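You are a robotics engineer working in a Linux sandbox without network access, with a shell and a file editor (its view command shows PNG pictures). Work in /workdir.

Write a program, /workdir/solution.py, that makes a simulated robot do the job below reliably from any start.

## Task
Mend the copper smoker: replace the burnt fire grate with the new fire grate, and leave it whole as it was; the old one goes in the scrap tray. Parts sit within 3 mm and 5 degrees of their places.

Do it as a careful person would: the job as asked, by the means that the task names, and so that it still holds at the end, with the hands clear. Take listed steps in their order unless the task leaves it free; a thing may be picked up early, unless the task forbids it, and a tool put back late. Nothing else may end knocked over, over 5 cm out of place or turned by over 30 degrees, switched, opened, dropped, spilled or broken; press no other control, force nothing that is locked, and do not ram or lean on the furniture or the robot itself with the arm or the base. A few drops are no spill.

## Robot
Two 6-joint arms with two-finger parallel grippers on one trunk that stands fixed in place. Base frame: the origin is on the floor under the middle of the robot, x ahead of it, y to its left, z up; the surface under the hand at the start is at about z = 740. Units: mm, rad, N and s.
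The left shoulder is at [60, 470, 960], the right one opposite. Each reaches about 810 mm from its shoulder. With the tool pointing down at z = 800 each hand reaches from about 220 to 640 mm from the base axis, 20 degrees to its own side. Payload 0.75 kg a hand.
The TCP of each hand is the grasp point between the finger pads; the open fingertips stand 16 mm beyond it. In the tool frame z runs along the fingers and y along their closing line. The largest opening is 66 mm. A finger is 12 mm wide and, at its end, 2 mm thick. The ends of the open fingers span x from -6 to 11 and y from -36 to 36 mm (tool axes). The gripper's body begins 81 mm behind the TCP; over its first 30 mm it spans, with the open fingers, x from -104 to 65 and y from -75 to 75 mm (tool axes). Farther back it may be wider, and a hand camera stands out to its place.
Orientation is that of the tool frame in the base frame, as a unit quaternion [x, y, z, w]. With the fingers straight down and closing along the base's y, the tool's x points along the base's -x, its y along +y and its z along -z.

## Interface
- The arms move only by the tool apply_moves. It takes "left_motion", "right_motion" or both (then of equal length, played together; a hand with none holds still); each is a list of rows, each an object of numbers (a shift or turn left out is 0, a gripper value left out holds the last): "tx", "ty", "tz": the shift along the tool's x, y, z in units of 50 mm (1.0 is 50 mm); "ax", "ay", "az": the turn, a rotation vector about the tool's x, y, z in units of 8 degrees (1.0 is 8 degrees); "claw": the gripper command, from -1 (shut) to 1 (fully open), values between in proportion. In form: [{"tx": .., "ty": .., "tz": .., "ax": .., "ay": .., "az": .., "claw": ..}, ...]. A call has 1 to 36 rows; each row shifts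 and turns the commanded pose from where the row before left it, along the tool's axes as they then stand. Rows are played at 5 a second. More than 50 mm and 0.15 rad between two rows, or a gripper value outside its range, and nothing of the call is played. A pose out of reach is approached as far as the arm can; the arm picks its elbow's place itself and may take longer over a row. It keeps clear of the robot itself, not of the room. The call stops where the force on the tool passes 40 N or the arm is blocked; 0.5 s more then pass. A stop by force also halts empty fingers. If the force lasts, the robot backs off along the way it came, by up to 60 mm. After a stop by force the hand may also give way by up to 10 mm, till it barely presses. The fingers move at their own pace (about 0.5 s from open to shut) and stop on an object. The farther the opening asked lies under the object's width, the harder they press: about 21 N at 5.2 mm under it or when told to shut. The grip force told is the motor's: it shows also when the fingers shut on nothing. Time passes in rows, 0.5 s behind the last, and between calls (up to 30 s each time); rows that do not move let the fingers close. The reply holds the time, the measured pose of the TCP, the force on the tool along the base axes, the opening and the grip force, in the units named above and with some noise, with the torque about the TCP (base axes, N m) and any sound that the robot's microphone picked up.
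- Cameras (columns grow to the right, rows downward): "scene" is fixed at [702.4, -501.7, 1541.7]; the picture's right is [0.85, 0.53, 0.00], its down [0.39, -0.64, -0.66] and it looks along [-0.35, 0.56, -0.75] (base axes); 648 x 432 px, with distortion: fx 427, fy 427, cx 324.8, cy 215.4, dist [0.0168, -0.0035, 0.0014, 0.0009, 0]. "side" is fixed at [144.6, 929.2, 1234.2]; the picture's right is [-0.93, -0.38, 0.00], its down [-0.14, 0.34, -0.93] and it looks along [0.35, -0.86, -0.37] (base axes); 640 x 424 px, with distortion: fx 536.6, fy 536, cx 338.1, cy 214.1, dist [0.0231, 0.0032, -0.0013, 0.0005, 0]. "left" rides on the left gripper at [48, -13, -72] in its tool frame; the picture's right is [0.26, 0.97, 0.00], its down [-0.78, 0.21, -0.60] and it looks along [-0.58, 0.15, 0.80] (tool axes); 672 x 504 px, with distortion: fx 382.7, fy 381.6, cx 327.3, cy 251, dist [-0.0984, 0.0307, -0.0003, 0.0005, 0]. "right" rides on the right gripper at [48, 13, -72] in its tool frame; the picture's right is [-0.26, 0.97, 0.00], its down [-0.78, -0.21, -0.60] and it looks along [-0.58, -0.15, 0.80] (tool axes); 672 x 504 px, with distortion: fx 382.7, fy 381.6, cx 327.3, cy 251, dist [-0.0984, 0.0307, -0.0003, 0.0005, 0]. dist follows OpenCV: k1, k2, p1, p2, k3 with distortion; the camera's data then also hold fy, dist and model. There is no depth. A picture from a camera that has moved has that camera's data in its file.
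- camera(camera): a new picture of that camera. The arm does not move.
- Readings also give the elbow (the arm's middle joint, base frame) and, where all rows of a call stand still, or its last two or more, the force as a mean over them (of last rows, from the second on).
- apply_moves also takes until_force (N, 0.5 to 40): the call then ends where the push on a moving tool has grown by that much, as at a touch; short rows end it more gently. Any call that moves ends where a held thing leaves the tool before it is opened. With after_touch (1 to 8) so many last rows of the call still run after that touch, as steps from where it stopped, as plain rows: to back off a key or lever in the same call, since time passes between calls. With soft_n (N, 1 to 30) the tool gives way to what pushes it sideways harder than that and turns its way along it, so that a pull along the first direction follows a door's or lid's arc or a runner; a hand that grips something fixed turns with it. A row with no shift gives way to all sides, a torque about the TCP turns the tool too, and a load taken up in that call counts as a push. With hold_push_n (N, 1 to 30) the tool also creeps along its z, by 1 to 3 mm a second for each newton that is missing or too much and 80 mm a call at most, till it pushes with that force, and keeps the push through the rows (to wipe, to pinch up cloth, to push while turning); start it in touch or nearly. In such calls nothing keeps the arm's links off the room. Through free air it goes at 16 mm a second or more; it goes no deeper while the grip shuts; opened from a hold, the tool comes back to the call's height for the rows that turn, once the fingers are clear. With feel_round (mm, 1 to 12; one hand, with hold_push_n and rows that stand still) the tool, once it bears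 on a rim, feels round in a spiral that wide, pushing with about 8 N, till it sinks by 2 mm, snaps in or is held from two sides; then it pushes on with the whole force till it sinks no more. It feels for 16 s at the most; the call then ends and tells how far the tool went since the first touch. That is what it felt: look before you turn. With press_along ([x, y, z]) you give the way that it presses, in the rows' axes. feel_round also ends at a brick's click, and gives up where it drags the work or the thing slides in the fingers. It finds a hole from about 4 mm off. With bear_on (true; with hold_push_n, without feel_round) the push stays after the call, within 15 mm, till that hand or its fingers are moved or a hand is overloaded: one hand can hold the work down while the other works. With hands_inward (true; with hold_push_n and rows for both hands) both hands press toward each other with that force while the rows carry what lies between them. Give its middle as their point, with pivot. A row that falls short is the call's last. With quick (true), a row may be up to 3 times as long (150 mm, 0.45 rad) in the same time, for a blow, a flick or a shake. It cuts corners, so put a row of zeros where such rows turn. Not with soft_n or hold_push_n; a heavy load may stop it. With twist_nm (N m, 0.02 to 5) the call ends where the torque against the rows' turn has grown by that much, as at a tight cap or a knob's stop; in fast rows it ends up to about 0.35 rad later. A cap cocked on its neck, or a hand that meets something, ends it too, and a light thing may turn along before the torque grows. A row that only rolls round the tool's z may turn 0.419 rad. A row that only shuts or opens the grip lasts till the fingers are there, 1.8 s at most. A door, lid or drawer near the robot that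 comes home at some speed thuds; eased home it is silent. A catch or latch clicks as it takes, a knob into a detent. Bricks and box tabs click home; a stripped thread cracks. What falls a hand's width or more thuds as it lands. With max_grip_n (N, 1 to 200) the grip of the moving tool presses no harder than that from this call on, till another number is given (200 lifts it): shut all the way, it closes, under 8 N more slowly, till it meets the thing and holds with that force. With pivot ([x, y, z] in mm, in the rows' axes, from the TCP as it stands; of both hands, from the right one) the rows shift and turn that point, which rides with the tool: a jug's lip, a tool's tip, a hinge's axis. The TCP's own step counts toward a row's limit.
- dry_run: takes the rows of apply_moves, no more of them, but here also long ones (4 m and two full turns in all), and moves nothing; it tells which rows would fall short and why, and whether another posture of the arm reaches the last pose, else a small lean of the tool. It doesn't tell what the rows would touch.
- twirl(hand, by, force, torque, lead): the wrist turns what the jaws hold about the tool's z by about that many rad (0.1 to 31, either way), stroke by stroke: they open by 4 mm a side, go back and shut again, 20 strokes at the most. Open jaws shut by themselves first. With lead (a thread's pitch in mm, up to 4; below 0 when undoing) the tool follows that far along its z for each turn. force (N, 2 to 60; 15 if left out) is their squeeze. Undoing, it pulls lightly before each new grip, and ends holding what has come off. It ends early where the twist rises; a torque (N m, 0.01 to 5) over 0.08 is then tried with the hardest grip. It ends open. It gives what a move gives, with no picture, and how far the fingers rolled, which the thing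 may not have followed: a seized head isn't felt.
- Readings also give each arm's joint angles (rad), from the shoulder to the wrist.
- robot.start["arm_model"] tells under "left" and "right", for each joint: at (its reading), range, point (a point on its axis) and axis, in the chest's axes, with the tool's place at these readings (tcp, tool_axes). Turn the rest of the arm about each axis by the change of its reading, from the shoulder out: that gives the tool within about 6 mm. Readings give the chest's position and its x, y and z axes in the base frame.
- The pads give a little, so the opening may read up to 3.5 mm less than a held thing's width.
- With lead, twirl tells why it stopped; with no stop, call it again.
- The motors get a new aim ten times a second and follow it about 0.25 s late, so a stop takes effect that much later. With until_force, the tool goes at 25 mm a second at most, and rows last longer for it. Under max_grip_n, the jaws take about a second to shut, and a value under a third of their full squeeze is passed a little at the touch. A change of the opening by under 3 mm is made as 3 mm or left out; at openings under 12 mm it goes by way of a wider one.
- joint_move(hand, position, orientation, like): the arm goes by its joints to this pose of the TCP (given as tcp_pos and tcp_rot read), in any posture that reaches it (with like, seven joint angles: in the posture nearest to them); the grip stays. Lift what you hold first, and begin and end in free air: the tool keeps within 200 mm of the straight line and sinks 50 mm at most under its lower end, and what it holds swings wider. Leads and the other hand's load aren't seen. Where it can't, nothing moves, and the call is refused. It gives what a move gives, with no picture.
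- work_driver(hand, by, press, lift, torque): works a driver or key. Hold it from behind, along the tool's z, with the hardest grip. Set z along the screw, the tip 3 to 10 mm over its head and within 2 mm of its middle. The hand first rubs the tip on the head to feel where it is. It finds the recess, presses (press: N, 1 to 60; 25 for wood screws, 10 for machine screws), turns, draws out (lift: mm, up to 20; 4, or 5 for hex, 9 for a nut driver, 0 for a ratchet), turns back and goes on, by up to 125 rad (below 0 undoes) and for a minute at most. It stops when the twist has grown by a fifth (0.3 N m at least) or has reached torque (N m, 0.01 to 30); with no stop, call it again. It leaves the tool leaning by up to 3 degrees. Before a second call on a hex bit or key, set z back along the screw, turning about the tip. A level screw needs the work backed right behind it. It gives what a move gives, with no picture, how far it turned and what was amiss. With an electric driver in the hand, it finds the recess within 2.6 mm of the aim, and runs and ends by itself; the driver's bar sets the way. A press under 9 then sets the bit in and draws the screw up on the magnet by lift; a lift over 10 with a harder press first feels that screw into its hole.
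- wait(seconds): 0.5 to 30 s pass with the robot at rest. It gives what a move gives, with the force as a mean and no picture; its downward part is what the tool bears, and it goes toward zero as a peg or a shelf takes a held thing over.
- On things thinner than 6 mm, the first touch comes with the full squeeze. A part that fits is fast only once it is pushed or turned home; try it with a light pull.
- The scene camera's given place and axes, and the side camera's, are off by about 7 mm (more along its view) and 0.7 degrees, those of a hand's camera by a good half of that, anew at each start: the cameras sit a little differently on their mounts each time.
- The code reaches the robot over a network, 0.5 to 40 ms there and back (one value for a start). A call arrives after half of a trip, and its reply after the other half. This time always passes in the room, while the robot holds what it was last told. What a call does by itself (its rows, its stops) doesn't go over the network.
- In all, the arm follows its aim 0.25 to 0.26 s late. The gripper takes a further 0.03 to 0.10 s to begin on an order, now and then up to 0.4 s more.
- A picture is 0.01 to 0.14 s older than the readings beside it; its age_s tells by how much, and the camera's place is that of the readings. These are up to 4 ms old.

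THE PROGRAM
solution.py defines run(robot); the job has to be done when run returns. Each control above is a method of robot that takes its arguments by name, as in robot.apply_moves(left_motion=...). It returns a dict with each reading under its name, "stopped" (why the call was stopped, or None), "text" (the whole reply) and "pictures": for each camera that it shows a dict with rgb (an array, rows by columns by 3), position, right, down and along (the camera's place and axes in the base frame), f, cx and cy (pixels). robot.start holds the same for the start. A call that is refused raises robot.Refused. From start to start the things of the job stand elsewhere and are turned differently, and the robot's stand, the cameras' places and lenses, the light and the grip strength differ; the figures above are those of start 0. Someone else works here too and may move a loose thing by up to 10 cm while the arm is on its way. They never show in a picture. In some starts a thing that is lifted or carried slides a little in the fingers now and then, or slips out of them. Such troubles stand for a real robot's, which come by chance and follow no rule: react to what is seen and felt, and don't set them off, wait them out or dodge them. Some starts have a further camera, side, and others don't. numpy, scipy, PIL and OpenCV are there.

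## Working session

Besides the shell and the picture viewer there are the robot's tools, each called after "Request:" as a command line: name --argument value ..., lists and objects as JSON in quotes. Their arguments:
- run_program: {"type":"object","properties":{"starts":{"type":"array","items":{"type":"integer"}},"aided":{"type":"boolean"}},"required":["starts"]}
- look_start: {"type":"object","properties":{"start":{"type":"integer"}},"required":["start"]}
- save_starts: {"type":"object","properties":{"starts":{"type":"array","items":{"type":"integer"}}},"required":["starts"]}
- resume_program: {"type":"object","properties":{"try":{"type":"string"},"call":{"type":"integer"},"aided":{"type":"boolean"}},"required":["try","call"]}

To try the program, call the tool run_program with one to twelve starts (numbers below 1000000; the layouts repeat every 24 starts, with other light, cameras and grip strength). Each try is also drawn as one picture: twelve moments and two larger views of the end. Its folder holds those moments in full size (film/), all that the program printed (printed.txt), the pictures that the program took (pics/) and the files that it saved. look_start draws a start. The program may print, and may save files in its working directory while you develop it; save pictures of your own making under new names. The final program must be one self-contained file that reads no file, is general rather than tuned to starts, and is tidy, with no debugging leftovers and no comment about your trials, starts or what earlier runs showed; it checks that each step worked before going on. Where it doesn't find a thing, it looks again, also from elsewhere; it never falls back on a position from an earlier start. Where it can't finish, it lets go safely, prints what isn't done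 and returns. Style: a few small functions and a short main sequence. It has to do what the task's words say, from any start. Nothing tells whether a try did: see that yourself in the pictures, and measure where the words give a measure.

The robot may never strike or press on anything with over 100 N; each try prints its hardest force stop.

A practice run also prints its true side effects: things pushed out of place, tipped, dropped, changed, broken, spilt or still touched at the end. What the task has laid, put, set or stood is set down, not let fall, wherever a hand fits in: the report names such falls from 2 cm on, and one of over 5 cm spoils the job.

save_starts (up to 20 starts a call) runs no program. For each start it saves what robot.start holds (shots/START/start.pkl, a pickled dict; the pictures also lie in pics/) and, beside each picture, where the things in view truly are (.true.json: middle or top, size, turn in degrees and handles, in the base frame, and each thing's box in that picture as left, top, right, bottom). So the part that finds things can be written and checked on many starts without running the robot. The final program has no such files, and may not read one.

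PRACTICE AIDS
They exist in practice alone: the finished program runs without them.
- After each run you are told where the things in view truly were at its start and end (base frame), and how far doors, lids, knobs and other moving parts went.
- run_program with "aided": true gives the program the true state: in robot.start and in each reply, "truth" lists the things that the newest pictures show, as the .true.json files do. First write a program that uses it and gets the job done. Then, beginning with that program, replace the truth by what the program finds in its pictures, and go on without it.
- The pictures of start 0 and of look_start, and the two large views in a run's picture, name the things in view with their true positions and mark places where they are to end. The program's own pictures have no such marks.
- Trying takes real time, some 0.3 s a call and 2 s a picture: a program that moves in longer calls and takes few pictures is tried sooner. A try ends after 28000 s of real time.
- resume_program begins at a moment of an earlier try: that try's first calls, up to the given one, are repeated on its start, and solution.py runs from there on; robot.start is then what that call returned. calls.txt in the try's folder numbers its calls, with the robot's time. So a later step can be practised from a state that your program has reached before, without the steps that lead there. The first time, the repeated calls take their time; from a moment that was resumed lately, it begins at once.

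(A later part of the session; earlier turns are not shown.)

```bash
cd /workdir; sed -n 140,520p dev/h_job.py
```

```text
            thing.site = "lost"
    for thing in bench.things:
        if thing.site == "lost":
            hunt(bench, thing, views)
            say(f'FOUND {thing.site}', thing, arm=arm)  #dbg


def check_hold(bench, arm):
    """Sees how the load lies in the fingers now. Returns the picture."""
    view, thing = arm.look(), arm.load
    pose, share = thing.search_in_hand(view, view.tool @ arm.hold, bench.near(thing))
    say('hold', thing, pose, share, view.tool @ arm.hold, arm, [view], bench.near(thing))  #dbg
    if share > LIKELY:
        arm.hold = np.linalg.inv(view.tool) @ pose
        thing.pose = arm.pose @ arm.hold
    return view


def sight(bench, arm, view, pose):
    """How many points of the smoker's rim the loaded hand would see from this pose."""
    view, load, body = copy(view), copy(arm.load), bench.body
    view.pose, load.pose = pose @ arm.build.mount(), pose @ arm.hold
    points = body.edges(body.pose, view.eye, [load if t is arm.load else t for t in bench.near(body)])[0]
    return sample(view.free, view.pixels(carry(body.pose, points))).sum() if len(points) else 0


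def look_past_load(bench, arm, view, heading, slack):
    """Finds the smoker with the loaded hand, from where the load hides least of it.

    Such a slanted view is less exact than one from above, so a shift under `slack` is not believed."""
    known = bench.body.pose
    above = hand_for(arm.hold, bench.body.place, heading, TABLE + arm.load.gates[0] + MARGIN + 5)
    poses = [freed(bench, arm, shifted(above, turn(UP * heading) @ [-back, aside * arm.sign, 0])) for back, aside in SIDE_VIEWS]
    for pose in sorted(poses, key=lambda pose: -sight(bench, arm, view, pose))[:4]:
        travel(bench, arm, pose, step=18, rest=2)
        if recognise(bench, bench.body, check_hold(bench, arm), 120):
            if level(bench.body.place, known[:3, 3]) < slack:
                bench.body.pose = known
            return
    raise Trouble("the smoker is not to be seen")


# ---------------------------------------------------------------- taking and putting

PLUCKS = (9, 10, 12, 12, 15, 20, 30, 30, 45)


def heading_for(bench, arm, thing, place, hold, lift=LOW):
    heading = bench.heading(arm, thing, place, hold, lift)
    if heading is None:
        raise Trouble(f"the {arm.side} hand cannot hold the {thing.name} at {place.round()}")
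    return heading


def draw_out(bench, arm, start):
    """Goes straight up from this pose till the fingers and their load are clear."""
    up = HOVER
    if arm.load:
        foot = (start @ arm.hold)[:3, 3]
        up = TABLE - foot[2] + (arm.load.gates[0] + MARGIN if level(foot, bench.body.place) < 60 else LOW)
    while up > 0 and arm.line([shifted(start, UP * up)], 25) is None:
        up -= 3
    for height, step in ((min(up, 16), 3), (up, 7)):
        if start[2, 3] + height > arm.pose[2, 3] + 6:
            arm.go(shifted(start, UP * height), step=step, free=False)


def lift_top(bench, arm, start):
    """Plucks the top off its catch, gently at first, since the smoker is light, and lifts it clear.

    The catch takes again if the top lingers on its seat, so every try ends pulling."""
    for up in PLUCKS[1:]:
        if bench.ear.latched:
            down = np.append(np.arange(arm.pose[2, 3] - start[2, 3], 3, -4)[1:], [3, 3])
            aims = [arm.strain(shifted(start, UP * height), -0.1) for height in down]
            arm.play([*aims, arm.strain(shifted(start, UP * up), 1)], quick=True)
            say(f'pull{up}', arm.load, arm.pose, arm.width, start, arm)  #dbg
    if not bench.ear.latched:
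        draw_out(bench, arm, start)
    if bench.ear.latched:
        raise Impasse("the funnel top does not come off")


def close_on(arm, thing, grip, *way, pluck=False):
    """Goes through these poses with open fingers and grips the thing; with `pluck` it pulls at once."""
    arm.grip(grip.opening)
    arm.go(*way, step=6)
    arm.settle(way[-1], PAD)
    arm.hold, thing.site = np.linalg.inv(arm.pose) @ thing.pose, None
    arm.grip(0, [arm.strain(shifted(way[-1], UP * PLUCKS[0]), 1)] if pluck else [], max_grip_n=grip.squeeze)
    say('grip', thing, arm.pose @ arm.hold, arm.width, thing.pose, arm)  #dbg
    if abs(arm.width - grip.width) > 3 or arm.width < 0.3 * grip.width:
        raise Trouble(f"the fingers missed the {thing.name}")
    arm.load, arm.pinch, thing.perch = thing, grip, 0


def take(bench, arm, thing, lean):
    """Grips the thing and lifts it clear. Returns the picture of it in the hand."""
    planned, hold = thing.place, grasp(arm, thing.grip, lean)
    locate(bench, arm, thing)
    if level(thing.place, planned) > 20:
        raise Trouble(f"the {thing.name} has been moved")
    heading = heading_for(bench, arm, thing, thing.place, hold)
    travel(bench, arm, shifted(hand_for(hold, thing.place, heading), UP * HOVER), step=15, rest=2)
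    if not recognise(bench, thing, arm.look()):
        raise Trouble(f"the {thing.name} is no longer under the hand")
    pose = hand_for(hold, thing.place, heading)
    thing.pose = thing.pose @ frame(0, turn(UP * heading))
    if thing is bench.layers[-1] and bench.in_smoker(thing.place):
        close_on(arm, thing, thing.grip, shifted(pose, UP * 20), pose, pluck=True)
        lift_top(bench, arm, pose)
    else:
        close_on(arm, thing, thing.grip, shifted(pose, UP * 20), pose)
        draw_out(bench, arm, arm.pose)
    return check_hold(bench, arm)


def lower(arm, place, heading, height, slack=4, free=False):
    """Lets the load down to this height; a long way begins with a short trial. Says whether it sank freely."""
    now = arm.load.place[2]
    for stop, step in [(now - 10, 2.5), (height, 7)] if now - height > 25 else [(height, 2.5)]:
        arm.go(hand_for(arm.hold, place, heading, stop), step=step, free=free)
        say('low', arm.load, arm.load.pose, arm.width, frame([*place[:2], stop]), arm)  #dbg
        if arm.load.place[2] > stop + slack:
            return False
    return True


def press_home(arm, place, heading):
    """Pushes the load straight down, harder and harder, till it snaps in. Says whether it did."""
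    for force in np.arange(1, 24, 1.5):
        if arm.ear.latched or arm.force[2] > 32:
            break
        arm.play([arm.strain(hand_for(arm.hold, place, heading, arm.load.place[2]), -force)], rest=2)
        say(f'press{force}', arm.load, arm.load.pose, arm.width, frame(place), arm)  #dbg
    return arm.ear.latched


def let_go(arm, away=UP):
    arm.load = None
    arm.go(arm.pose, free=False)
    arm.grip(arm.pinch.opening)
    arm.go(shifted(arm.pose, away * HOVER), step=7, free=False)


def leave(bench, arm):
    """Lets the load straight down onto what is under it."""
    lower(arm, arm.load.place.copy(), heading_of(arm.load.pose), bench.ground(arm.load)[1])
    let_go(arm)


def set_down(bench, arm, place):
    thing = arm.load
    heading = heading_for(bench, arm, thing, place, arm.hold)
    above = hand_for(arm.hold, place, heading, place[2] + LOW)
    travel(bench, arm, above, step=18, rest=2)
    if bench.ground(thing)[0] == "tray":
        if not check_tray(bench, arm, arm.look()):
            raise Trouble("the tray has been moved")
        travel(bench, arm, above, step=18, rest=2)
    for _ in range(3):
        check_hold(bench, arm)
        if lower(arm, place, heading, place[2] + 8, free=True) and lower(arm, place, heading, place[2], 8):
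            return let_go(arm)
        arm.go(shifted(arm.pose, UP * 12), step=4, free=False)
    raise Trouble(f"the {thing.name} does not come down")


def park(bench, arm):
    """Sets the load down on the handiest spot that the hand can reach with it."""
    for place in bench.spots(arm.load, [arm]):
        if bench.heading(arm, arm.load, place, arm.hold) is not None:
            return set_down(bench, arm, place)
    raise Impasse(f"there is no place for the {arm.load.name}")


def lift_fallen(bench, thing, grip, arm, hand, hold):
    """Comes down to a lying thing, looking at it on the way, grips it and lifts it."""
    say(f'RAISE {arm.side} {hand[:3, 3].round()} {hand[:3, 2].round(2)} {grip is thing.grip}', thing)  #dbg
    call_on(bench, arm)
    arm.grip(grip.opening)
    thing.pose, seen = hand @ hold, False
    for move, up in ((partial(travel, bench, arm), STAND_OFF), (arm.go, 0)):
        move(shifted(thing.pose @ np.linalg.inv(hold) @ frame(-UP * HOVER), UP * up), step=12, rest=2)
        view = arm.look()
        pose, share = thing.search_lying([view], thing.pose, bench.near(thing))
        say('lying', thing, pose, share, views=[view], others=bench.near(thing))  #dbg
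        if share > LIKELY:
            thing.pose, seen = pose, True
    if not seen:
        thing.site = "lost"
        raise Trouble(f"the {thing.name} no longer lies under the hand")
    close_on(arm, thing, grip, thing.pose @ np.linalg.inv(hold))
    arm.go(shifted(arm.pose, UP * LOW), step=6, free=False)


def stand_up(bench, thing):
    """Stands a fallen thing on the table again. If its head is out of reach, it is only laid another way round."""
    way = next(raisings(bench, thing, thing.pose), None)
    if way:
        lift_fallen(bench, thing, thing.grip, *way)
        park(bench, bench.busy)
        locate(bench, bench.busy, thing)
        say(f'TRUTH {thing.site}', thing, arm=bench.busy)  #dbg
    else:
        (arm, *way), laid = turning(bench, thing)
        lift_fallen(bench, thing, thing.tail, arm, *way)
        travel(bench, arm, shifted(laid, UP * LOW), step=15)
        arm.go(shifted(laid, UP * 10), shifted(laid, UP * 2), step=4, free=False)
        thing.site = "lying"
        let_go(arm, -laid[:3, 2])
        arm.go(shifted(arm.pose, UP * STAND_OFF))
        say(f'TRUTH {thing.site}', thing, arm=bench.busy)  #dbg


def line_up(bench, arm, heading, height):
    """Centres the load over the smoker at this height, by a picture that shows both."""
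    if arm.load.place[2] < height - 2:
        arm.go(shifted(arm.pose, UP * (height + 2 - arm.load.place[2])), step=3, free=False)
    recognise(bench, bench.body, check_hold(bench, arm) if height > TABLE + min(arm.load.gates) else arm.look())
    above = hand_for(arm.hold, bench.aim, heading, height - 2)
    arm.go(above, step=2, free=False)
    arm.settle(above, arm.hold[:3, 3])


def sink(bench, arm, heading, above, below, aside):
    """Lowers the load from one height to the other, again and again till it ends centred. Says whether it got down."""
    for count in range(5):
        line_up(bench, arm, heading, above)
        if not lower(arm, bench.aim, heading, below, 3.2):
            bench.misses += 1
        elif count >= 2 or level(arm.load.place, bench.aim) < aside:
            return True
    return False


def thread(bench, arm, heading):
    """Lowers the load into the smoker, aimed anew above each narrow place. Says whether it went home."""
    thing = arm.load
    stages = [(gate + 7, gate - 5, 2.5) for gate in TABLE + np.array(thing.gates)]
    if thing is not bench.layers[-1]:
        stages.append((TABLE + thing.seat + 7, TABLE + thing.seat + 1, 1.3))
    for above, below, aside in stages:
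        if not (lower(arm, bench.aim, heading, min(above, arm.load.place[2]), free=True) and sink(bench, arm, heading, above, below, aside)):
            return False
    return thing is not bench.layers[-1] or press_home(arm, bench.aim, heading)


def check_grip(arm):
    if carry(np.linalg.inv(arm.hold), PAD)[2] > arm.pinch.height + 9.5:
        raise Trouble(f"the {arm.load.name} has slid too far in the fingers")


def insert(bench, arm, view):
    thing, body, bench.misses = arm.load, bench.body, 0
    for slack in (3, 0, 0, 0):
        check_grip(arm)
        heading = heading_for(bench, arm, thing, body.place + UP * thing.seat, arm.hold)
        look_past_load(bench, arm, view, heading, slack)
        check_grip(arm)
        travel(bench, arm, hand_for(arm.hold, body.place, heading, TABLE + thing.gates[0] + MARGIN), step=12, rest=2)
        view = check_hold(bench, arm)
        if thread(bench, arm, heading):
            let_go(arm)
            thing.tries += 1
            return
        draw_out(bench, arm, arm.pose)
    raise Trouble(f"the {thing.name} does not go in")


def carry_on(bench, thing, target):
    """Carries the thing to its target, or to a spot on the way there, and checks how it stands."""
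    arm, lean, place = bench.plan(thing, target)
    say(f'PLAN {arm.side} {np.degrees(lean):.0f} {place.round()}', thing)  #dbg
    call_on(bench, arm)
    if bench.in_smoker(place) and bench.stack() == [bench.body]:
        recognise(bench, bench.body, look_at(bench, arm, bench.body, VIEWPOINTS[0]), 120)
    view = take(bench, arm, thing, lean)
    if bench.in_smoker(place):
        insert(bench, arm, view)
    else:
        set_down(bench, arm, place)
    locate(bench, arm, thing)
    say(f'TRUTH {thing.site}', thing, arm=arm)  #dbg


def recover(bench, stuck):
    """After a mishap: frees the hand, sets down what it holds and finds what has gone astray."""
    arm = bench.busy
    if arm.load is bench.layers[-1] and bench.ear.latched:
        leave(bench, arm)
    if not arm.load:
        arm.grip(min(arm.width + 12, 66))
    if arm.load or room_for(bench, arm, arm.pose) < 5:
        draw_out(bench, arm, arm.pose)
    arm.anchor()
    if arm.load:
        check_hold(bench, arm)
        park(bench, arm)
    for thing in bench.things:
        if thing.site is None:
            thing.site = "lost" if thing.place[2] > TABLE + thing.gates[0] - 20 else None
            thing.pose = resting(bench, thing)
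    if stuck or any(thing.site == "lost" for thing in bench.things):
        take_stock(bench)
    for thing in bench.things:
        if thing.site is None:
            arm = bench.busy if level(bench.busy.chain.shoulder, thing.place) < 680 else bench.nearest(thing.place)[0]
            call_on(bench, arm)
            locate(bench, arm, thing)
            say(f'FOUND {thing.site}', thing, arm=arm)  #dbg


def mend(bench):
    """Does step after step till the smoker is whole again or too much has gone wrong."""
    patience, mishap, mishaps = 100, None, Counter()
    while patience > 0:
        try:
            if mishap:
                recover(bench, isinstance(mishap, Impasse) or mishaps[str(mishap)] % 3 == 0)
            mishap, step = None, bench.next_step()
            if step is None:
                return
            dv.step(bench)  #dbg
            stand_up(bench, step[0]) if step[1] == "upright" else carry_on(bench, *step)
        except (Trouble, bench.busy.robot.Refused) as trouble:
            print(f"Mishap: {trouble}")
            say(f'MISHAP {trouble}', bench.body)  #dbg
            mishap = trouble
            mishaps[str(mishap)] += 1
        patience -= 20 if isinstance(mishap, Impasse) else 3 if mishap else 1
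```

```bash
cd /workdir; cat dev/g_plan.py
```

```text
from itertools import compress, islice, product, takewhile
from f_table import *


# ---------------------------------------------------------------- planning

MIDDLE = np.array([460, 50, TABLE])
AIMS = [0, 0, 1, 3, 5, 0, 2, 4, 6]
MARGIN = 15
HOVER, STAND_OFF = 34, 90
BELLOWS = grid([72, 103], [-28, 0, 28], [134])
TRAY_RIM = np.vstack([grid(np.linspace(-93, 93, 10), [-63, 63], [31]), grid([-93, 93], np.linspace(-42, 42, 5), [31])])
STAND = (130, 0, -120)
LOW, HIGH = 45, 165
TURNS = np.radians([0, 12, -12, 25, -25, 50, -50, 75, -75, 100, -100, 125, -125, 150, -150])
LEANS = np.radians([0, 6, 12, 18, 24, 30, 36, -12, 42, 48, -24, 54, 60, -36])

# Ways to carry a thing, the easiest first: how high the arm must be able to lift it where it takes it
# and where it puts it, how many of the leans it may use at the smoker and elsewhere, and in how many moves.
Ease = namedtuple("Ease", "lifts smoker_leans leans moves")
EASES = [Ease((HIGH, HIGH), 4, 4, 2), Ease((LOW, HIGH), 4, 14, 2), Ease((LOW, LOW), 4, 14, 3), Ease((LOW, LOW), 8, 14, 3)]


def hand_hull(arm, opening=66):
    """Points on the gripper's body, its camera and the roots of its fingers, in the tool's axes."""
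    fingers = np.array([(15, 15, -14), (-10, 3, -10), (-18, 5, -34), (25, 45, -52), (-26, 45, -52)]) + [0, opening / 2, 0]
    camera = [54, -13 * arm.sign, -80] + 24 * unit(grid([0, 1], [-1, 0, 1], [0, 1]))
    return np.vstack([grid(np.linspace(-104, 65, 6), np.linspace(-75, 75, 6), [-81]), camera, fingers, fingers * [1, -1, 1]])


def grasp(arm, grip, lean):
    """A thing's pose in the tool's axes when it is taken with this grip and lean."""
    tool = frame(UP * grip.height, hand_axes(0, lean)) @ frame(-PAD - [0, grip.aside * arm.sign, 0])
    return np.linalg.inv(tool)


def hand_for(hold, place, heading, height=None):
    """The tool's pose that has a thing, held so, upright at this place or at this height over it."""
    return frame([*place[:2], place[2] if height is None else height], turn(UP * heading)) @ np.linalg.inv(hold)


class Bench:
    """What is known of the table and of what stands on it."""

    def __init__(self, arms, views, landmarks):
        self.arms, self.ear, self.things = arms, arms[0].ear, make_things()
        self.body, self.old, self.new, *self.layers = self.things
        self.bare, (self.tray, red) = bare_table(views), find_tray(pooled([redness(view) for view in views]))
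        top, anywhere = self.layers[-1], frame(MIDDLE)
        self.new.pose, new_share = self.new.search(views[::2], anywhere, (260, 400))
        top.pose, top_share = top.search(views[::2], shifted(anywhere, UP * top.seat), (260, 400))
        for thing in (self.body, self.old, *self.layers):
            thing.pose, thing.site = frame([*top.place[:2], TABLE + thing.seat]), "smoker"
        self.new.site, self.busy, self.misses, self.searches = "table", arms[0], 0, 0
        marks = landmarks[landmarks[:, 2] > TABLE + 15]
        marks = marks[(np.linalg.norm(marks[:, None] - marks, axis=2) < 30).sum(1) > 3]
        self.marks = marks[(level(marks, top.place) > 135) & (level(marks, self.new.place) > 55) & (level(marks, self.tray[:3, 3]) > 125)]
        self.bellows = find_bellows(views, self.body.place)
        self.complete = min(new_share, top_share, red) > 0.5

    @property
    def aim(self):
        """Where a load is steered: to the smoker's middle, or round about it once the load has sat on an edge."""
        way = AIMS[self.misses % len(AIMS)]
        return self.body.place + turn(UP * way * np.pi / 3) @ [1.6 * bool(way), 0, 0]

    def near(self, thing):
        """The other things that may hide it."""
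        return [t for t in self.things if t is not thing and level(t.place, thing.place) < 280]

    def nearest(self, place):
        """The arms, the one nearer to this place first."""
        return sorted(self.arms, key=lambda arm: level(arm.chain.shoulder, place))

    def stack(self):
        loads = [arm.load for arm in self.arms]
        return [t for t in self.things if self.in_smoker(t.place) and t.site not in ("lost", "lying") and t not in loads]

    def ground(self, thing):
        """What the thing is in or over, and the height at which it rests there."""
        if self.in_smoker(thing.place):
            return "smoker", TABLE + (thing.perch or thing.seat)
        return ("tray", TABLE + 4) if self.in_tray(thing.place) else ("table", TABLE)

    def site_of(self, thing):
        """Says where a thing stands properly: in the smoker, in the tray or on the table; else it is askew."""
        site, floor = self.ground(thing)
        if site == "smoker" and thing is self.layers[-1]:
            return site if self.ear.latched else "askew"
        play = 2 + 0.2 * max(thing.tries, 1) if thing in self.layers else 4
        centred = site != "smoker" or level(thing.place, self.body.place) < play and not thing.perch
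        return site if centred and abs(thing.place[2] - floor) < 5.5 and thing.pose[2, 2] > np.cos(0.06) else "askew"

    def next_step(self):
        """The thing to be moved next and its target; None when the job is done."""
        for thing in self.things:
            if thing.site == "lying":
                return thing, "upright"
        wanted = [self.new, *self.layers] if self.old.site == "tray" else []
        good = list(takewhile(lambda thing: thing.site == "smoker", wanted))
        if wanted and good == wanted:
            return None
        due = wanted[len(good)] if wanted else self.old
        wrong = [thing for thing in self.stack()[1:] if thing not in good]
        if wrong and wrong != [due]:
            return wrong[-1], "table"
        return due, "smoker" if wanted else "tray"

    def posts(self, but=None):
        """All obstacles as upright cylinders (x, y, radius, top), except a carried thing."""
        shift = self.body.place - self.bellows[:3, 3]
        posts = [(*p[:2], 23 + min(0.7 * np.linalg.norm(shift), 50), p[2]) for p in carry(self.bellows, BELLOWS) + shift]
        posts += [(*p[:2], 17, p[2]) for p in carry(self.tray, TRAY_RIM)]
        for thing in self.things:
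            if thing is not but:
                slack = 0 if thing.pose[2, 2] > 0.99 else thing.radius
                posts += [(*p[:2], r, p[2] + slack) for r, p in zip(thing.outline[:, 0], carry(thing.pose, thing.outline[:, 1:] * UP))]
        return np.vstack([posts, np.c_[self.marks[:, :2], np.full(len(self.marks), 12), self.marks[:, 2] + 15]])

    def in_smoker(self, place):
        return level(place, self.body.place) < 30

    def in_tray(self, place):
        return (np.abs(carry(np.linalg.inv(self.tray), place)[:2]) < [75, 45]).all()

    def heading(self, arm, thing, place, hold, lift=LOW):
        """A heading with which the arm can grip the thing at this place and lift its foot that high; None if there is none.

        On the smoker, the top is held along the bellows if it can be, so that a pull does not tip the smoker."""
        posts = self.posts(thing)
        posts = posts[level(posts, place) > 30]
        lift = thing.gates[0] + MARGIN if self.in_smoker(place) else lift
        turns = list(TURNS if arm.load else TURNS[:7])
        if thing is self.layers[-1] and self.in_smoker(place):
            turns.insert(0, (heading_of(self.bellows) - arm.bearing(place)) % np.pi - np.pi / 2)
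        for heading in arm.bearing(place) + np.array(turns):
            pose = hand_for(hold, place, heading)
            hull = carry(pose, hand_hull(arm))
            if min(clearance(arm, hull, posts), hull[:, 2].min() - TABLE) > 10 and all(
                    arm.reaches(shifted(pose, UP * up)) for up in (-10, TABLE + lift - place[2])):
                return heading
        return None

    def lean(self, arm, thing, places, ease):
        """The least lean that serves the arm where it takes the thing and where it puts it; None if there is none."""
        for lean in LEANS[:ease.smoker_leans if any(map(self.in_smoker, places)) else ease.leans]:
            if all(self.heading(arm, thing, place, grasp(arm, thing.grip, lean), lift) is not None for place, lift in zip(places, ease.lifts)):
                return lean
        return None

    def spots(self, thing, arms):
        """Bare places where the thing can stand, the handiest for these arms first."""
        cells, posts = CELLS[::4, ::4].reshape(-1, 2), self.posts(thing)
        room = np.minimum(self.bare[::4, ::4].ravel(), (level(cells[:, None], posts) - posts[:, 2]).min(1)) - thing.radius
        elbow_room = np.minimum(room, level(cells, self.body.place) - 105 - thing.radius)
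        away = np.array([level(cells, arm.chain.shoulder) for arm in arms])
        cost = 0.3 * level(cells, thing.place) + 1.6 * np.maximum(away, 440).max(0) - np.interp(elbow_room, [-50, 55, 110], [0, 315, 400])
        fit = (room > 15) & (away.min(0) > 250) & (away.max(0) < 720)
        return peaks(np.insert(cells[fit], 2, TABLE, axis=1), -cost[fit], 20, 40)

    def goals(self, thing, target):
        if target == "smoker":
            return [self.body.place + UP * thing.seat]
        return [carry(self.tray, [along, 0, 0]) for along in (0, -25, 25)] if target == "tray" else []

    def first_move(self, thing, source, goals, ease, moves):
        """The arm, lean and place for the first of so many moves to a goal, or to any spot if there is no goal; else None."""
        for arm in [arm for arm in self.nearest(source) if self.lean(arm, thing, [source], ease) is not None]:
            if moves == 1:
                places = goals or self.spots(thing, [arm])
            elif moves == 2:
                places = self.spots(thing, [arm, self.nearest(goals[0])[0]])
            else:
                places = self.spots(thing, [arm])[:3]
            for place in places:
                lean = self.lean(arm, thing, [source, place], ease)
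                if lean is not None and (moves == 1 or self.first_move(thing, place, goals, ease, moves - 1)):
                    return arm, lean, place
        return None

    def plan(self, thing, target):
        """Which arm carries the thing next, with what lean, and where to: the target, or a spot on the way."""
        goals = self.goals(thing, target)
        for ease in EASES:
            if goals and all(self.lean(arm, thing, [goal], ease) is None for arm, goal in product(self.arms, goals)):
                continue
            for moves in range(ease.moves if goals else 1):
                move = self.first_move(thing, thing.place, goals, ease, moves + 1)
                if move:
                    return move
        raise Impasse(f"no arm can carry the {thing.name} to the {target}")


def pinches(bench, arm, thing, pose, by_tail):
    """Ways to take a thing that lies so, each as its merit, the hand's pose and the hold, without regard to reach."""
    grip, end = (thing.tail, thing.flip) if by_tail else (thing.grip, frame(0))
    hull, tips = hand_hull(arm, grip.opening), grid([-1, 9], np.array([-0.5, 0.5]) * (grip.opening + 5), [16])
    posts, head = bench.posts(thing), pose @ frame(0, turn(UP * np.arctan2(-pose[2, 1], -pose[2, 0]))) @ end
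    tilt = np.degrees(np.arccos(head[2, 2]))
    for way, slant, spin in product((-1, 1), range(0, 65, 8), range(-36, 37, 9)):
        if grip.aside and tilt - slant > 50:
            continue
        spun = head @ frame(0, turn(UP * np.radians(spin + 90 - 90 * way)))
        hand = spun @ np.linalg.inv(grasp(arm, grip, way * np.radians(tilt - slant)))
        shallow = max(TABLE + 1.5 - carry(hand, tips)[:, 2].min(), 0) / -hand[2, 2]
        hand = shifted(hand, -hand[:3, 2] * shallow)
        body, whole = (np.vstack([carry(hand, points - UP * back) for back in (0, HOVER / 2, HOVER)]) for points in (hull, np.vstack([hull, tips])))
        room = min(clearance(arm, whole, posts), body[:, 2].min() - TABLE, thing.distance(carry(np.linalg.inv(pose), body)).min() + 2)
        stands = by_tail or carry(np.linalg.inv(spun) @ hand, hull)[:, 2].min() > 12
        if room > 2 and shallow < 5.5 and stands:
            yield 3 * min(room, 12) - abs(slant - 32) / 2 - abs(spin) / 2 - 2 * shallow + 5 * way, hand, np.linalg.inv(hand) @ spun @ end


def can_lift(arm, hand):
    """Whether the arm can come down to this pose along the fingers, and go up from it."""
    back = -HOVER * hand[:3, 2]
    return all(arm.reaches(shifted(hand, shift)) for shift in (0, back, back + UP * STAND_OFF, UP * STAND_OFF))


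def raisings(bench, thing, pose, by_tail=False):
    """Each arm, hand's pose and hold with which a thing that lies so can be lifted, the best first."""
    ways = [(merit, arm, hand, hold) for arm in bench.arms if level(arm.chain.shoulder, pose[:3, 3]) < 850
            for merit, hand, hold in pinches(bench, arm, thing, pose, by_tail)]
    return (way[1:] for way in sorted(ways, key=lambda way: -way[0]) if can_lift(*way[1:3]))


def turning(bench, thing):
    """How to lift a lying thing by its tail, and the hand's pose that then lays it down with its head easy to get at."""
    for arm, hand, hold in islice(raisings(bench, thing, thing.pose, True), 0, 30, 10):
        for place, angle in product(bench.spots(thing, [arm])[:5], TURNS):
            laid = frame(place * [1, 1, 0], turn(UP * angle)) @ shifted(hand, -thing.middle * [1, 1, 0])
            if can_lift(arm, laid) and clearance(arm, carry(laid, hand_hull(arm)), bench.posts(thing)) > MARGIN and any(
                    raisings(bench, thing, laid @ hold)):
                return (arm, hand, hold), laid
    raise Impasse(f"no hand can get at the fallen {thing.name}")


def clearance(arm, points, posts):
    """How far these points keep from the posts and from the robot's own stand."""
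    stand = (points - arm.chain.shoulder - STAND)[:, ::2].max(1)
    return min(np.maximum(level(points[:, None], posts) - posts[:, 2], points[:, 2:] - posts[:, 3]).min(), stand.min())


def room_at(bench, arm, poses):
    """The least clearance of the hand and its load at these poses."""
    if arm.load:
        angle = np.arange(12) * np.pi / 6
        ring = np.c_[np.cos(angle), np.sin(angle), 0 * angle] * arm.load.radius
        ends = carry(arm.hold, np.vstack([ring, ring + UP * arm.load.height]))
    else:
        ends = grid([4], [-36, -12, 12, 36], [16])
    points, posts = np.vstack([hand_hull(arm), ends]), bench.posts(arm.load)
    return min(min(clearance(arm, p, posts), p[:, 2].min() - TABLE) for p in (carry(pose, points) for pose in poses))


def room_for(bench, arm, a, b=None):
    """The same at one pose, or on the straight line to another."""
    return room_at(bench, arm, [a] if b is None else [between(a, b, s) for s in np.linspace(0, 1, int(np.linalg.norm(gap(a, b)[:3]) / 15) + 3)])


def drawn_in(arm, pose):
    """The pose, drawn toward the shoulder as far as is needed to reach it."""
    inward = unit((arm.chain.shoulder - pose[:3, 3]) * [1, 1, 0])
    return next((p for p in (shifted(pose, inward * d) for d in (*range(0, 300, 15), -30, -60)) if arm.reaches(p)), None)


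def freed(bench, arm, pose):
    """The nearest pose, higher or closer, that is in reach and clear of everything."""
    for up in range(0, 300, 15):
        near = drawn_in(arm, shifted(pose, UP * up))
        if near is not None and room_for(bench, arm, near) > MARGIN:
            return near
    raise Trouble(f"the {arm.side} hand has no room near {pose[:3, 3].round()}")


def direct_ways(bench, arm, goal, first, last):
    """Poses that lead straight to the goal, or up, over and down to it, the lowest way first."""
    start = arm.pose
    if level(start[:3, 3], goal[:3, 3]) < 130 and room_for(bench, arm, start, goal) > max(min(first, last), 3):
        yield [goal]
    for height in np.arange(max(start[2, 3], goal[2, 3]), 1160, 15):
        up, over = (drawn_in(arm, shifted(pose, UP * (height - pose[2, 3]))) for pose in (start, goal))
        if up is not None and over is not None and all(room_for(bench, arm, a, b) > need for a, b, need in
                                                       ((up, over, MARGIN), (start, up, first), (over, goal, last))):
            yield [up, over, goal]


def detour(bench, arm, goal, need):
    """Joint angles along some free way to the goal, found by growing random ways from both ends; None if there is none."""
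    def sweep(a, b):
        return [a + (b - a) * share for share in eased(np.abs(b - a)[:3].sum() / 0.04, np.abs(b - a).sum() / 0.1)]

    def free(a, b):
        return room_at(bench, arm, [arm.build.tool(q) for q in sweep(a, b)]) > need

    def shortest(stops):
        last = next(k for k in range(len(stops) - 1, 0, -1) if k == 1 or free(stops[0], stops[k]))
        return sweep(stops[0], stops[last]) + (shortest(stops[last:]) if stops[last + 1:] else [])

    if not arm.reaches(goal):
        return None
    trees, random = [[[arm.q]], [[arm.posture(goal)]]], np.random.default_rng(0)
    for count in range(600):
        stray = random.normal([0, 0, 0.7, 0, 0, 0], [1, 1, 1, 0.001, 0.001, 0.002]) * (20 + count % 5 * 25)
        pose = nudged(between(arm.pose, goal, np.clip(random.uniform(-0.3, 1.3), 0, 1)), stray)
        via = arm.posture(pose)
        if via is not None and pose[0, 3] > 240 and room_for(bench, arm, pose) > MARGIN:
            ways = [min(tree, key=lambda way: np.abs(way[-1] - via).sum()) + [via] for tree in trees]
            joined = [free(*way[-2:]) for way in ways]
            if all(joined):
                return shortest(ways[0] + ways[1][-2::-1])
            for tree, way in compress(zip(trees, ways), joined):
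                tree.append(way)
    return None


def travel(bench, arm, goal, step=25, **options):
    """Goes to the goal by a way that keeps clear of everything."""
    first, last = (min(MARGIN, room_for(bench, arm, pose) - 1) for pose in (arm.pose, goal))
    lines = (arm.line(poses, step) for poses in direct_ways(bench, arm, goal, first, last))
    path = next(filter(None, lines), None) or detour(bench, arm, goal, min(first, last, 10) - 1)
    if path is None:
        raise Trouble(f"the {arm.side} arm has no way to {goal[:3, 3].round()}")
    arm.follow(path, **options)
```

```bash
cd /workdir; cat dev/d_arm.py dev/i_main.py dev/dv.py dev/xl.py
```

```text
from c_cal import *
import re


# ---------------------------------------------------------------- arms

LOG = []  #dbg
STRETCHED = 0.42
WRIST = (0, 0, -200)
STIFFNESS = np.array([50, 130, 200, 10, 40, 10]) * 1000.0


class Trouble(Exception):
    """A step that did not work."""


class Impasse(Trouble):
    """A step that there seems to be no way to do."""


def between(a, b, share):
    return nudged(a, gap(b, a) * share)


def eased(*steps):
    """Shares of a way, for rows that begin and end gently and are at most one of these steps long."""
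    count = int(max(steps) * 1.3) + 1
    even = np.arange(1, count + 1) / count
    return even - 0.3 * np.sin(2 * np.pi * even) / (2 * np.pi)


class Friction:
    """How far each joint trails its aim when it runs either way; learnt as the arm moves."""

    def __init__(self):
        self.state = np.radians([[0, 0.22], [-1.0, 0.9], [-0.22, 0.4], [0, 0.18], [0, 0.35], [0, 0.25]])
        self.cover = np.array([np.diag(np.square([w, w]) * 0.2) for w in self.state[:, 1]])

    @property
    def band(self):
        return self.state[:, 0] + np.array([[-1], [1]]) * self.state[:, 1]

    def learn(self, lag, way, travel):
        for j, (_, width) in enumerate(self.state):
            self.cover[j] += np.diag([0.06, 0.02]) * width ** 2 * (0.1 + travel)
            if way[j]:
                row = np.array([1, way[j]])
                gain = self.cover[j] @ row / (row @ self.cover[j] @ row + 0.0015 ** 2)
                self.state[j] += gain * np.clip(lag[j] - row @ self.state[j], -0.01, 0.01)
                self.cover[j] -= np.outer(gain, row @ self.cover[j])
        self.state[:, 1] = np.maximum(self.state[:, 1], 0.001)


class Ear:
    """Follows the catch of the smoker's top by its sounds: it pops when it opens and snaps when it takes."""
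    latched = True

    def hear(self, reply):
        for sound in re.findall("pop|snap|click", str(reply.get("heard"))):
            self.latched = sound != "pop"
        return reply


class Arm:
    """One arm, moved in true coordinates. It tracks the joint angles last commanded, `aim`.

    `load` is the thing that it carries with the grip `pinch`, and `hold` that thing's pose in the tool's axes."""
    load, pinch, hold = None, None, None

    def __init__(self, robot, side, ear):
        self.robot, self.side, self.ear, self.sign = robot, side, ear, 1 if side == "left" else -1
        start = robot.start
        self.chain = Chain(start["arm_model"][side], frame(start["chest position"], np.transpose(start["chest axes"])))
        self.note(start)
        self.mount = np.linalg.inv(self.reading) @ camera_pose(start["pictures"][side])
        self.build, self.friction = Build(self.chain, self.mount), Friction()
        self.anchor()

    def note(self, reply):
        self.reply = self.ear.hear(reply)
        q = np.array(reply[self.side + "_joint angles"])[JOINTS]
        self.reading = frame(reply[self.side + "_tcp_pos"], self.chain.forward(q)[0][:3, :3])
        exact = self.chain.inverse(self.reading, q)
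        self.q = q if exact is None else exact
        self.width = reply[self.side + "_gripper_width"]
        self.force = np.array(reply[self.side + "_ft_force"])
        if self.load:
            self.load.pose = self.pose @ self.hold
            if self.width < 0.3 * self.pinch.width or "left the tool" in str(reply["stopped"]):
                lost, self.load, self.aim = self.load, None, self.q
                print('SLIP', lost.name, lost.place.round(), reply['clock'])  #dbg
                raise Trouble(f"the {lost.name} slipped out of the fingers")

    @property
    def pose(self):
        return self.build.tool(self.q)

    def anchor(self):
        """Commands a known pose, so that rows can be counted from it. Needs free air."""
        self.aim = self.q + self.friction.state[:, 0]
        pose = self.chain.forward(self.aim)[0]
        self.note(self.robot.joint_move(hand=self.side, position=pose[:3, 3].tolist(), like=np.insert(self.aim, 2, 0).tolist(),
                                        orientation=Rotation.from_matrix(pose[:3, :3]).as_quat().tolist()))

    def joints_for(self, pose, near=None, bend=STRETCHED):
        """The readings at which the tool truly has this pose; None if it is out of reach."""
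        if np.linalg.norm(carry(pose, WRIST) - self.chain.shoulder) > 620:
            return None
        q = self.q if near is None else near
        true = self.chain.inverse(shifted(pose, -UP * self.build.error[14]), q)
        if true is None:
            return None
        q = true - self.build.offsets(true, self.build.error)
        return q if self.allows(q, bend) else None

    def allows(self, q, bend):
        """Whether these joint angles keep off the joints' ends, and off a straight elbow or wrist."""
        return (np.abs(q - self.chain.range.mean(1)) < np.ptp(self.chain.range, axis=1) / 2 - 0.06).all() and q[2] > bend and q[4] > 0.15

    def posture(self, pose):
        """The same, in the arm's usual posture, however it stands now."""
        return self.joints_for(pose, np.array([-self.sign * self.bearing(pose[:3, 3]), 0.4, 1.4, 0, 1.2, 0]))

    def reaches(self, pose):
        return self.posture(pose) is not None

    def play(self, aims, claw=None, rest=1, **options):
        """Sends joint aims as rows."""
        aims = list(aims) + [aims[-1]] * rest
        q0 = self.q  #dbg
        for first in range(0, len(aims), 36):
            poses = [self.chain.forward(q)[0] for q in [self.aim] + aims[first:first + 36]]
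            steps = [np.linalg.inv(a) @ b for a, b in zip(poses, poses[1:])]
            rows = [dict(zip(("tx", "ty", "tz", "ax", "ay", "az"),
                             np.r_[s[:3, 3] / 50, np.degrees(turn_of(s[:3, :3])) / 8].round(6).tolist())) for s in steps]
            if claw is not None:
                rows[0]["claw"] = float(claw)
            self.note(self.robot.apply_moves(**{self.side + "_motion": rows}, **options))
            if self.reply["stopped"]:
                self.aim = self.q
                raise Trouble(f"the {self.side} arm was {self.reply['stopped'].split(';')[0]}")
            self.aim = aims[first:first + 36][-1]
        LOG.append((self.side, q0, np.array(aims), self.q, self.force, self.width, self.friction.band, self.reply[self.side + '_ft_torque']))  #dbg

    def line(self, poses, step):
        """Joint angles along straight lines through the poses; None if they leave the arm's reach."""
        path = [self.q]
        for a, b in zip([self.pose, *poses], poses):
            for share in eased(np.linalg.norm(gap(b, a)[:3]) / step, np.linalg.norm(gap(b, a)[3:]) / 0.08):
                path.append(self.joints_for(between(a, b, share), path[-1], min(0.3, self.q[2] - 0.05)))
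                if path[-1] is None:
                    return None
        return path[1:]

    def follow(self, path, free=True, **options):
        """Runs through these joint angles, with aims that lead by what friction holds back."""
        before, aims, lag, run = self.q, [], self.aim - self.q, np.zeros(6)
        for q, change in zip(path, np.diff([before, *path], axis=0)):
            lag = np.clip(lag + 10 * change, *self.friction.band)
            run = np.where(run * change > 0, run, 0) + change
            aims.append(q + lag)
        self.play(aims, **options)
        if free:
            self.friction.learn(self.aim - self.q, np.sign(run) * (np.abs(run) > 0.008), np.abs(self.q - before)[1:3].sum())

    def go(self, *poses, step=25, **options):
        path = self.line(poses, step)
        if path is None:
            raise Trouble(f"the {self.side} arm cannot reach {poses[-1][:3, 3].round()}")
        self.follow(path, **options)

    def settle(self, pose, point=(0, 0, 0), within=1.0, tries=4):
        """Creeps till a point that rides with the tool is where this pose puts it."""
        goal = self.joints_for(pose)
        for _ in range(tries):
            miss = carry(pose, point) - carry(self.pose, point)
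            if np.linalg.norm(miss * [1, 1, 0.5]) < within:
                break
            short, lag, band = goal - self.q, self.aim - self.q, self.friction.band
            edge = np.where(short > 0, np.maximum(band[1] - 0.001, lag), np.minimum(band[0] + 0.001, lag))
            self.play([np.where(np.abs(short) > 0.001, goal + edge, self.aim)])

    def strain(self, pose, force):
        """The aim that pulls up or presses down at this pose: as far past it as the soft joints give under that force."""
        q = self.joints_for(pose, bend=0.3)
        if q is None:
            raise Trouble(f"the {self.side} arm cannot reach {pose[:3, 3].round()}")
        give = self.chain.forward(q)[1][2] * force / STIFFNESS
        return q + np.where(give > 0, *self.friction.band[::-1]) + give

    def grip(self, width, then=(), **options):
        """Sets the fingers, and goes on to these aims without a pause."""
        self.play([self.aim, *then], claw=np.clip(width / 33 - 1, -1, 1), rest=3, **options)

    def look(self):
        picture = self.ear.hear(self.robot.camera(camera=self.side))["pictures"][self.side]
        return self.view_of(picture, self.q, self.width)

    def view_of(self, picture, near, width):
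        q = self.chain.inverse(camera_pose(picture) @ np.linalg.inv(self.mount), near)
        q = near if q is None else q
        view = View(picture, self.build.camera(q))
        view.build, view.q, view.tool = self.build, q, self.build.tool(q)
        finger_shadow(view, view.tool, width)
        return view

    def bearing(self, point):
        x, y = np.asarray(point)[:2] - self.chain.shoulder[:2]
        return np.arctan2(y, x)

    def around(self, reach, bearing, height, heading=0, lean=0, roll=0):
        """A pose given from the shoulder, in mm and degrees; bearing and heading count toward the other arm."""
        bearing, heading, lean, roll = np.radians([-self.sign * bearing, -self.sign * (bearing + heading), lean, self.sign * roll])
        place = self.chain.shoulder[:2] + reach * np.array([np.cos(bearing), np.sin(bearing)])
        return frame([*place, height], hand_axes(heading, lean) @ turn([roll, 0, 0]))

    @property
    def home(self):
        return self.around(300, 12, 1090)


SURVEY = [(290, -8, 1075, -15, -22, 0), (370, 4, 1060, 15, -2, 8), (330, 22, 1070, -35, -16, 0), (370, 30, 1050, 45, -14, 14),
          (320, 50, 1080, -30, -22, -10), (420, 55, 1045, -50, -6, 12), (400, 62, 1040, 5, -20, -14), (470, 45, 1060, 30, 0, 0),
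          (440, 35, 1050, -25, -8, 0), (300, 40, 1045, 15, -4, 10), (390, 22, 1090, 75, -8, -12), (310, 45, 1130, -5, -18, 0)]
RISES = (0, 25, -12)


def survey(arms, rise=0):
    """Looks over the table with both hands and learns from the pictures how the arms truly are."""
    views = []
    for arm, other in (arms, arms[::-1]):
        other.go(other.home)
        shots = []
        for place in SURVEY:
            arm.go(shifted(arm.around(*place), UP * rise), step=30, rest=2)
            shots.append((arm.robot.camera(camera=arm.side)["pictures"][arm.side], arm.q, arm.reading))
        mounts = np.array([np.linalg.inv(reading) @ camera_pose(picture) for picture, _, reading in shots]).mean(0)
        arm.mount = frame(mounts[:3, 3], mounts[:3, :3])
        arm.build.seat = camera_seat([picture for picture, _, _ in shots], arm.mount)
        views += [arm.view_of(picture, q, arm.width) for picture, q, _ in shots]
    return views, calibrate(views, [arm.build for arm in arms])
from h_job import *


# ---------------------------------------------------------------- the job

def look_over(robot):
    """Surveys the table, from other heights too if need be. Returns the bench, or None if something is missing."""
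    ear = Ear()
    arms = [Arm(robot, side, ear) for side in ("left", "right")]
    for rise in RISES:
        try:
            bench = Bench(arms, *survey(arms, rise))
            if bench.complete:
                return bench
        except (Trouble, robot.Refused, ValueError, IndexError) as trouble:
            print(f"Mishap in the survey: {trouble}")
            for arm in arms:
                arm.anchor()
        print('INCOMPLETE')  #dbg
    return None


def clear_hands(bench):
    """Sets down what a hand still holds and takes both hands out of the way."""
    for arm in bench.arms * 2:
        try:
            if arm.load:
                leave(bench, arm)
            rest(bench, arm)
        except (Trouble, arm.robot.Refused) as trouble:
            print(f"Mishap: {trouble}")


def report(bench):
    places = [(bench.old, "tray")] + [(thing, "smoker") for thing in (bench.new, *bench.layers)]
    undone = [f"the {thing.name} is not in place in the {site}" for thing, site in places if thing.site != site]
    print("Not done: " + "; ".join(undone) + "." if undone else "Done: the smoker is whole, with its new grate, and the burnt one is in the tray.")


def run(robot):
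    bench = look_over(robot)
    if bench is None:
        print("Not done: the smoker, the new grate and the scrap tray were not all found; nothing was moved.")
        return
    mend(bench)
    clear_hands(bench)
    report(bench)
"""dev harness: counting/logging robot proxy, checkpoints"""
import pickle, os, time, sys
import numpy as np
np.set_printoptions(suppress=True,linewidth=200,precision=2)
class Proxy:
    def __init__(s,robot,n=0):
        s.r=robot; s.n=n; s.start=robot.start; s.Refused=robot.Refused; s.truth={}; s.upd(robot.start); s.last=None
    def upd(s,r):
        for t in r.get('truth') or []:
            if 'centre' in t: s.truth[t['name']]=t
    def __getattr__(s,name):
        f=getattr(s.r,name)
        def g(**k):
            r=f(**k)
            if name!='dry_run': s.n+=1
            s.upd(r); s.last=r
            extra={a:b for a,b in r.items() if not a.startswith(('left','right','chest','text','clock','pictures','truth','stopped','taken','stops so far'))}
            if r.get('stopped') or set(extra)-{'heard'} or extra.get('heard') not in (None,'pop','snap') or 'short' in r['text']: print('  !!',s.n,r.get('stopped'),extra,[l for l in r['text'].split('\n') if 'short' in l])
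            return r
        return g
class P(pickle.Pickler):
    def persistent_id(s,o): return 'robot' if isinstance(o,Proxy) else None
import b_see,cv2,glob
def _get(v):
    d={**v.__dict__,'free':np.packbits(v.free>.5),'codes':None}
    if 'file' in d: d['rgb']=None
    return d
def _set(v,d):
    v.__dict__.update(d); v.__dict__.pop('slopes',None)
    if v.rgb is None: v.rgb=np.ascontiguousarray(cv2.imread(v.file)[...,::-1])
    v.free=np.float32(v.free if v.free.ndim==2 else np.unpackbits(v.free)[:v.rgb[...,0].size].reshape(v.rgb.shape[:2]))
def _copy(v):
    c=object.__new__(b_see.View); c.__dict__.update(v.__dict__); return c
b_see.View.__getstate__,b_see.View.__setstate__,b_see.View.__copy__=_get,_set,_copy
def dump(o,path,mode='wb'):
    with open(path,mode) as f: P(f).dump(o)
def loads(path,robot=None):
    with open(path,'rb') as f:
        while f.peek(1):
            u=pickle.Unpickler(f); u.persistent_load=lambda i:robot; yield u.load()
def load(path,robot=None): return next(loads(path,robot))
def checkpoint(robot,state):
    dump((robot.n,robot.truth,state),f'ck{robot.n}.pkl'); print('CHECKPOINT',os.getcwd(),robot.n)
def resume(robot,path):
    robot=Proxy(robot); robot.n,robot.truth,state=load(path,robot); return robot,state
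def st(arm,tag='',goal=None):
    from a_kin import gap,turn_of
    p=arm.pose
    print(arm.robot.n,tag,arm.side,p[:3,3].round(1),'' if goal is None else gap(p,goal)*[1,1,1,57.3,57.3,57.3],'F',arm.force,'w',arm.width,arm.reply[arm.side+'_grasp_force'],'t',arm.reply['clock'])
NAMES={'bur':'burnt fire grate','new':'new fire grate','lin':'fire liner','fue':'fuel cartridge','spa':'spark screen','fun':'smoker funnel top','smo':'copper smoker'}
LINES=[]
def true_foot(robot,key):
    t=[v for k,v in robot.truth.items() if NAMES[key].split()[-1] in k and (key not in('bur','new') or key in k) and (key!='smo' or 'copper' in k)]
    if not t: return None
    t=t[0]; c=np.array(t['centre'],float); c[2]=t['foot_top_z'][0]
    if key=='smo': a=np.radians(t['yaw']); c[:2]-=33.5*np.array([np.cos(a),np.sin(a)])
    return c,t['tilt']
FITS=[]
def say(tag,thing,pose=None,share=None,ref=None,arm=None,views=None,others=()):
    import copy
    if views:
        for v in views:
            if not hasattr(v,'file') and os.path.isdir('pics'):
                name=os.path.abspath(max(glob.glob('pics/*.png'),key=lambda s:int(s[5:].split('_')[0])))
                im=cv2.imread(name)
                if im is not None and np.array_equal(im[...,::-1],v.rgb): v.file=name
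        dump((tag,thing,pose,share,list(views),list(others),len(LINES)+1),'FITS.pkl','ab')
    k=thing.name[:3]; s=f'{tag} {k}'
    f=lambda v:' '.join(f'{x:.1f}' for x in v)
    if pose is not None:
        ref=thing.pose if ref is None else ref
        s+=f' @{f(pose[:3,3])} d({f(pose[:3,3]-ref[:3,3])}) t({f(np.degrees(pose[:2,2]))}) {share:.2f}'
    if arm is not None:
        s+=f' F({f(arm.force)}) n{arm.robot.n} {arm.reply.get("heard") or ""}'
        if tag[:5] in('TRUTH','FOUND') and hasattr(arm.robot,'truth'): s+=' true '+' body '.join(str(None) if t is None else f'{f(t[0])} t{t[1]}' for t in (true_foot(arm.robot,k),true_foot(arm.robot,'smo')))+f' me {f(thing.place)}'
    LINES.append(s)
    with open('log.txt','a') as o: o.write(s+'\n')
def step(b):
    r=b.arms[0].robot
    if hasattr(r,'truth'): dump((r.n,r.truth,(b,0)),f'ck{r.n}.pkl'); say(f'CK {r.n}',b.body)
"""experiments with lying parts"""
from i_main import *
from dv import *
def upgrade(b):
    if np.ndim(b.bellows)==0: b.bellows=frame(b.body.place,turn(UP*b.bellows))
    th=make_things()
    for x,y in zip(th,b.things): x.pose,x.site,x.tries=y.pose,y.site,y.tries
    b.things=th; b.body,b.old,b.new,*b.layers=th
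    if not hasattr(b,'ear'):
        b.ear=Ear(); b.ear.latched=b.latched
        for a in b.arms: a.ear=b.ear
    b.misses=getattr(b,'misses',0); b.searches=getattr(b,'searches',0)
    return b
def go_on(robot,path,first=True,steps=None):
    import traceback,h_job
    robot,(b,_)=resume(robot,path); upgrade(b)
    for a in b.arms: a.robot=robot; a.note(robot.start)
    try:
        if first:
            for t in b.things:
                if t.site is None: t.site='lost'
            recover(b,False)
        if steps:
            for _ in range(steps):
                step=b.next_step(); dv.step(b); stand_up(b,step[0]) if step[1]=='upright' else carry_on(b,*step)
        else: mend(b); clear_hands(b); report(b)
    except Exception: print(traceback.format_exc()[-700:])
def scan(b):
    V=[]
    for arm,other in (b.arms,b.arms[::-1]):
        rest(b,other); rest(b,arm)
        for place in SURVEY:
            arm.go(arm.around(*place),step=30,rest=2); V.append(arm.look())
    rest(b,arm)
    return V
def topple(b,thing,place,yaw,arm):
    for a in b.arms:
        if a is not arm: rest(b,a)
    b.busy=arm; place=np.r_[place,TABLE]
    take(b,arm,thing,b.lean(arm,thing,[thing.place,place],EASES[1]))
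    d=np.array([np.cos(yaw),np.sin(yaw),0]); edge=place+d*thing.radius+UP*3
    for ang in (1.0,0.9,0.8):
      for h in arm.bearing(place)+np.radians([0,30,-30,60,-60,90,-90,130,-130]):
        p=hand_for(arm.hold,place,h,TABLE+3)
        arc=[frame(edge,turn(np.cross(UP,d)*a))@frame(-edge)@p for a in np.linspace(0,ang,5)]
        if all(arm.reaches(x) for x in arc) and carry(arc[-1],hand_hull(arm))[:,2].min()>TABLE+10: break
      else: continue
      break
    else: print('no way'); return set_down(b,arm,place)
    travel(b,arm,shifted(p,UP*45),step=18); arm.go(p,step=8); arm.go(*arc[1:],step=12); print('hold before',arm.width)
    arm.load=None; arm.grip(66 if not thing.grip.aside else 40)
    arm.go(shifted(arm.pose,-arm.pose[:3,2]*35),shifted(arm.pose,-arm.pose[:3,2]*35+UP*90),step=15,free=False); arm.anchor()
    thing.site='lost'; thing.pose=frame(place+d*100)
    rest(b,arm)
```

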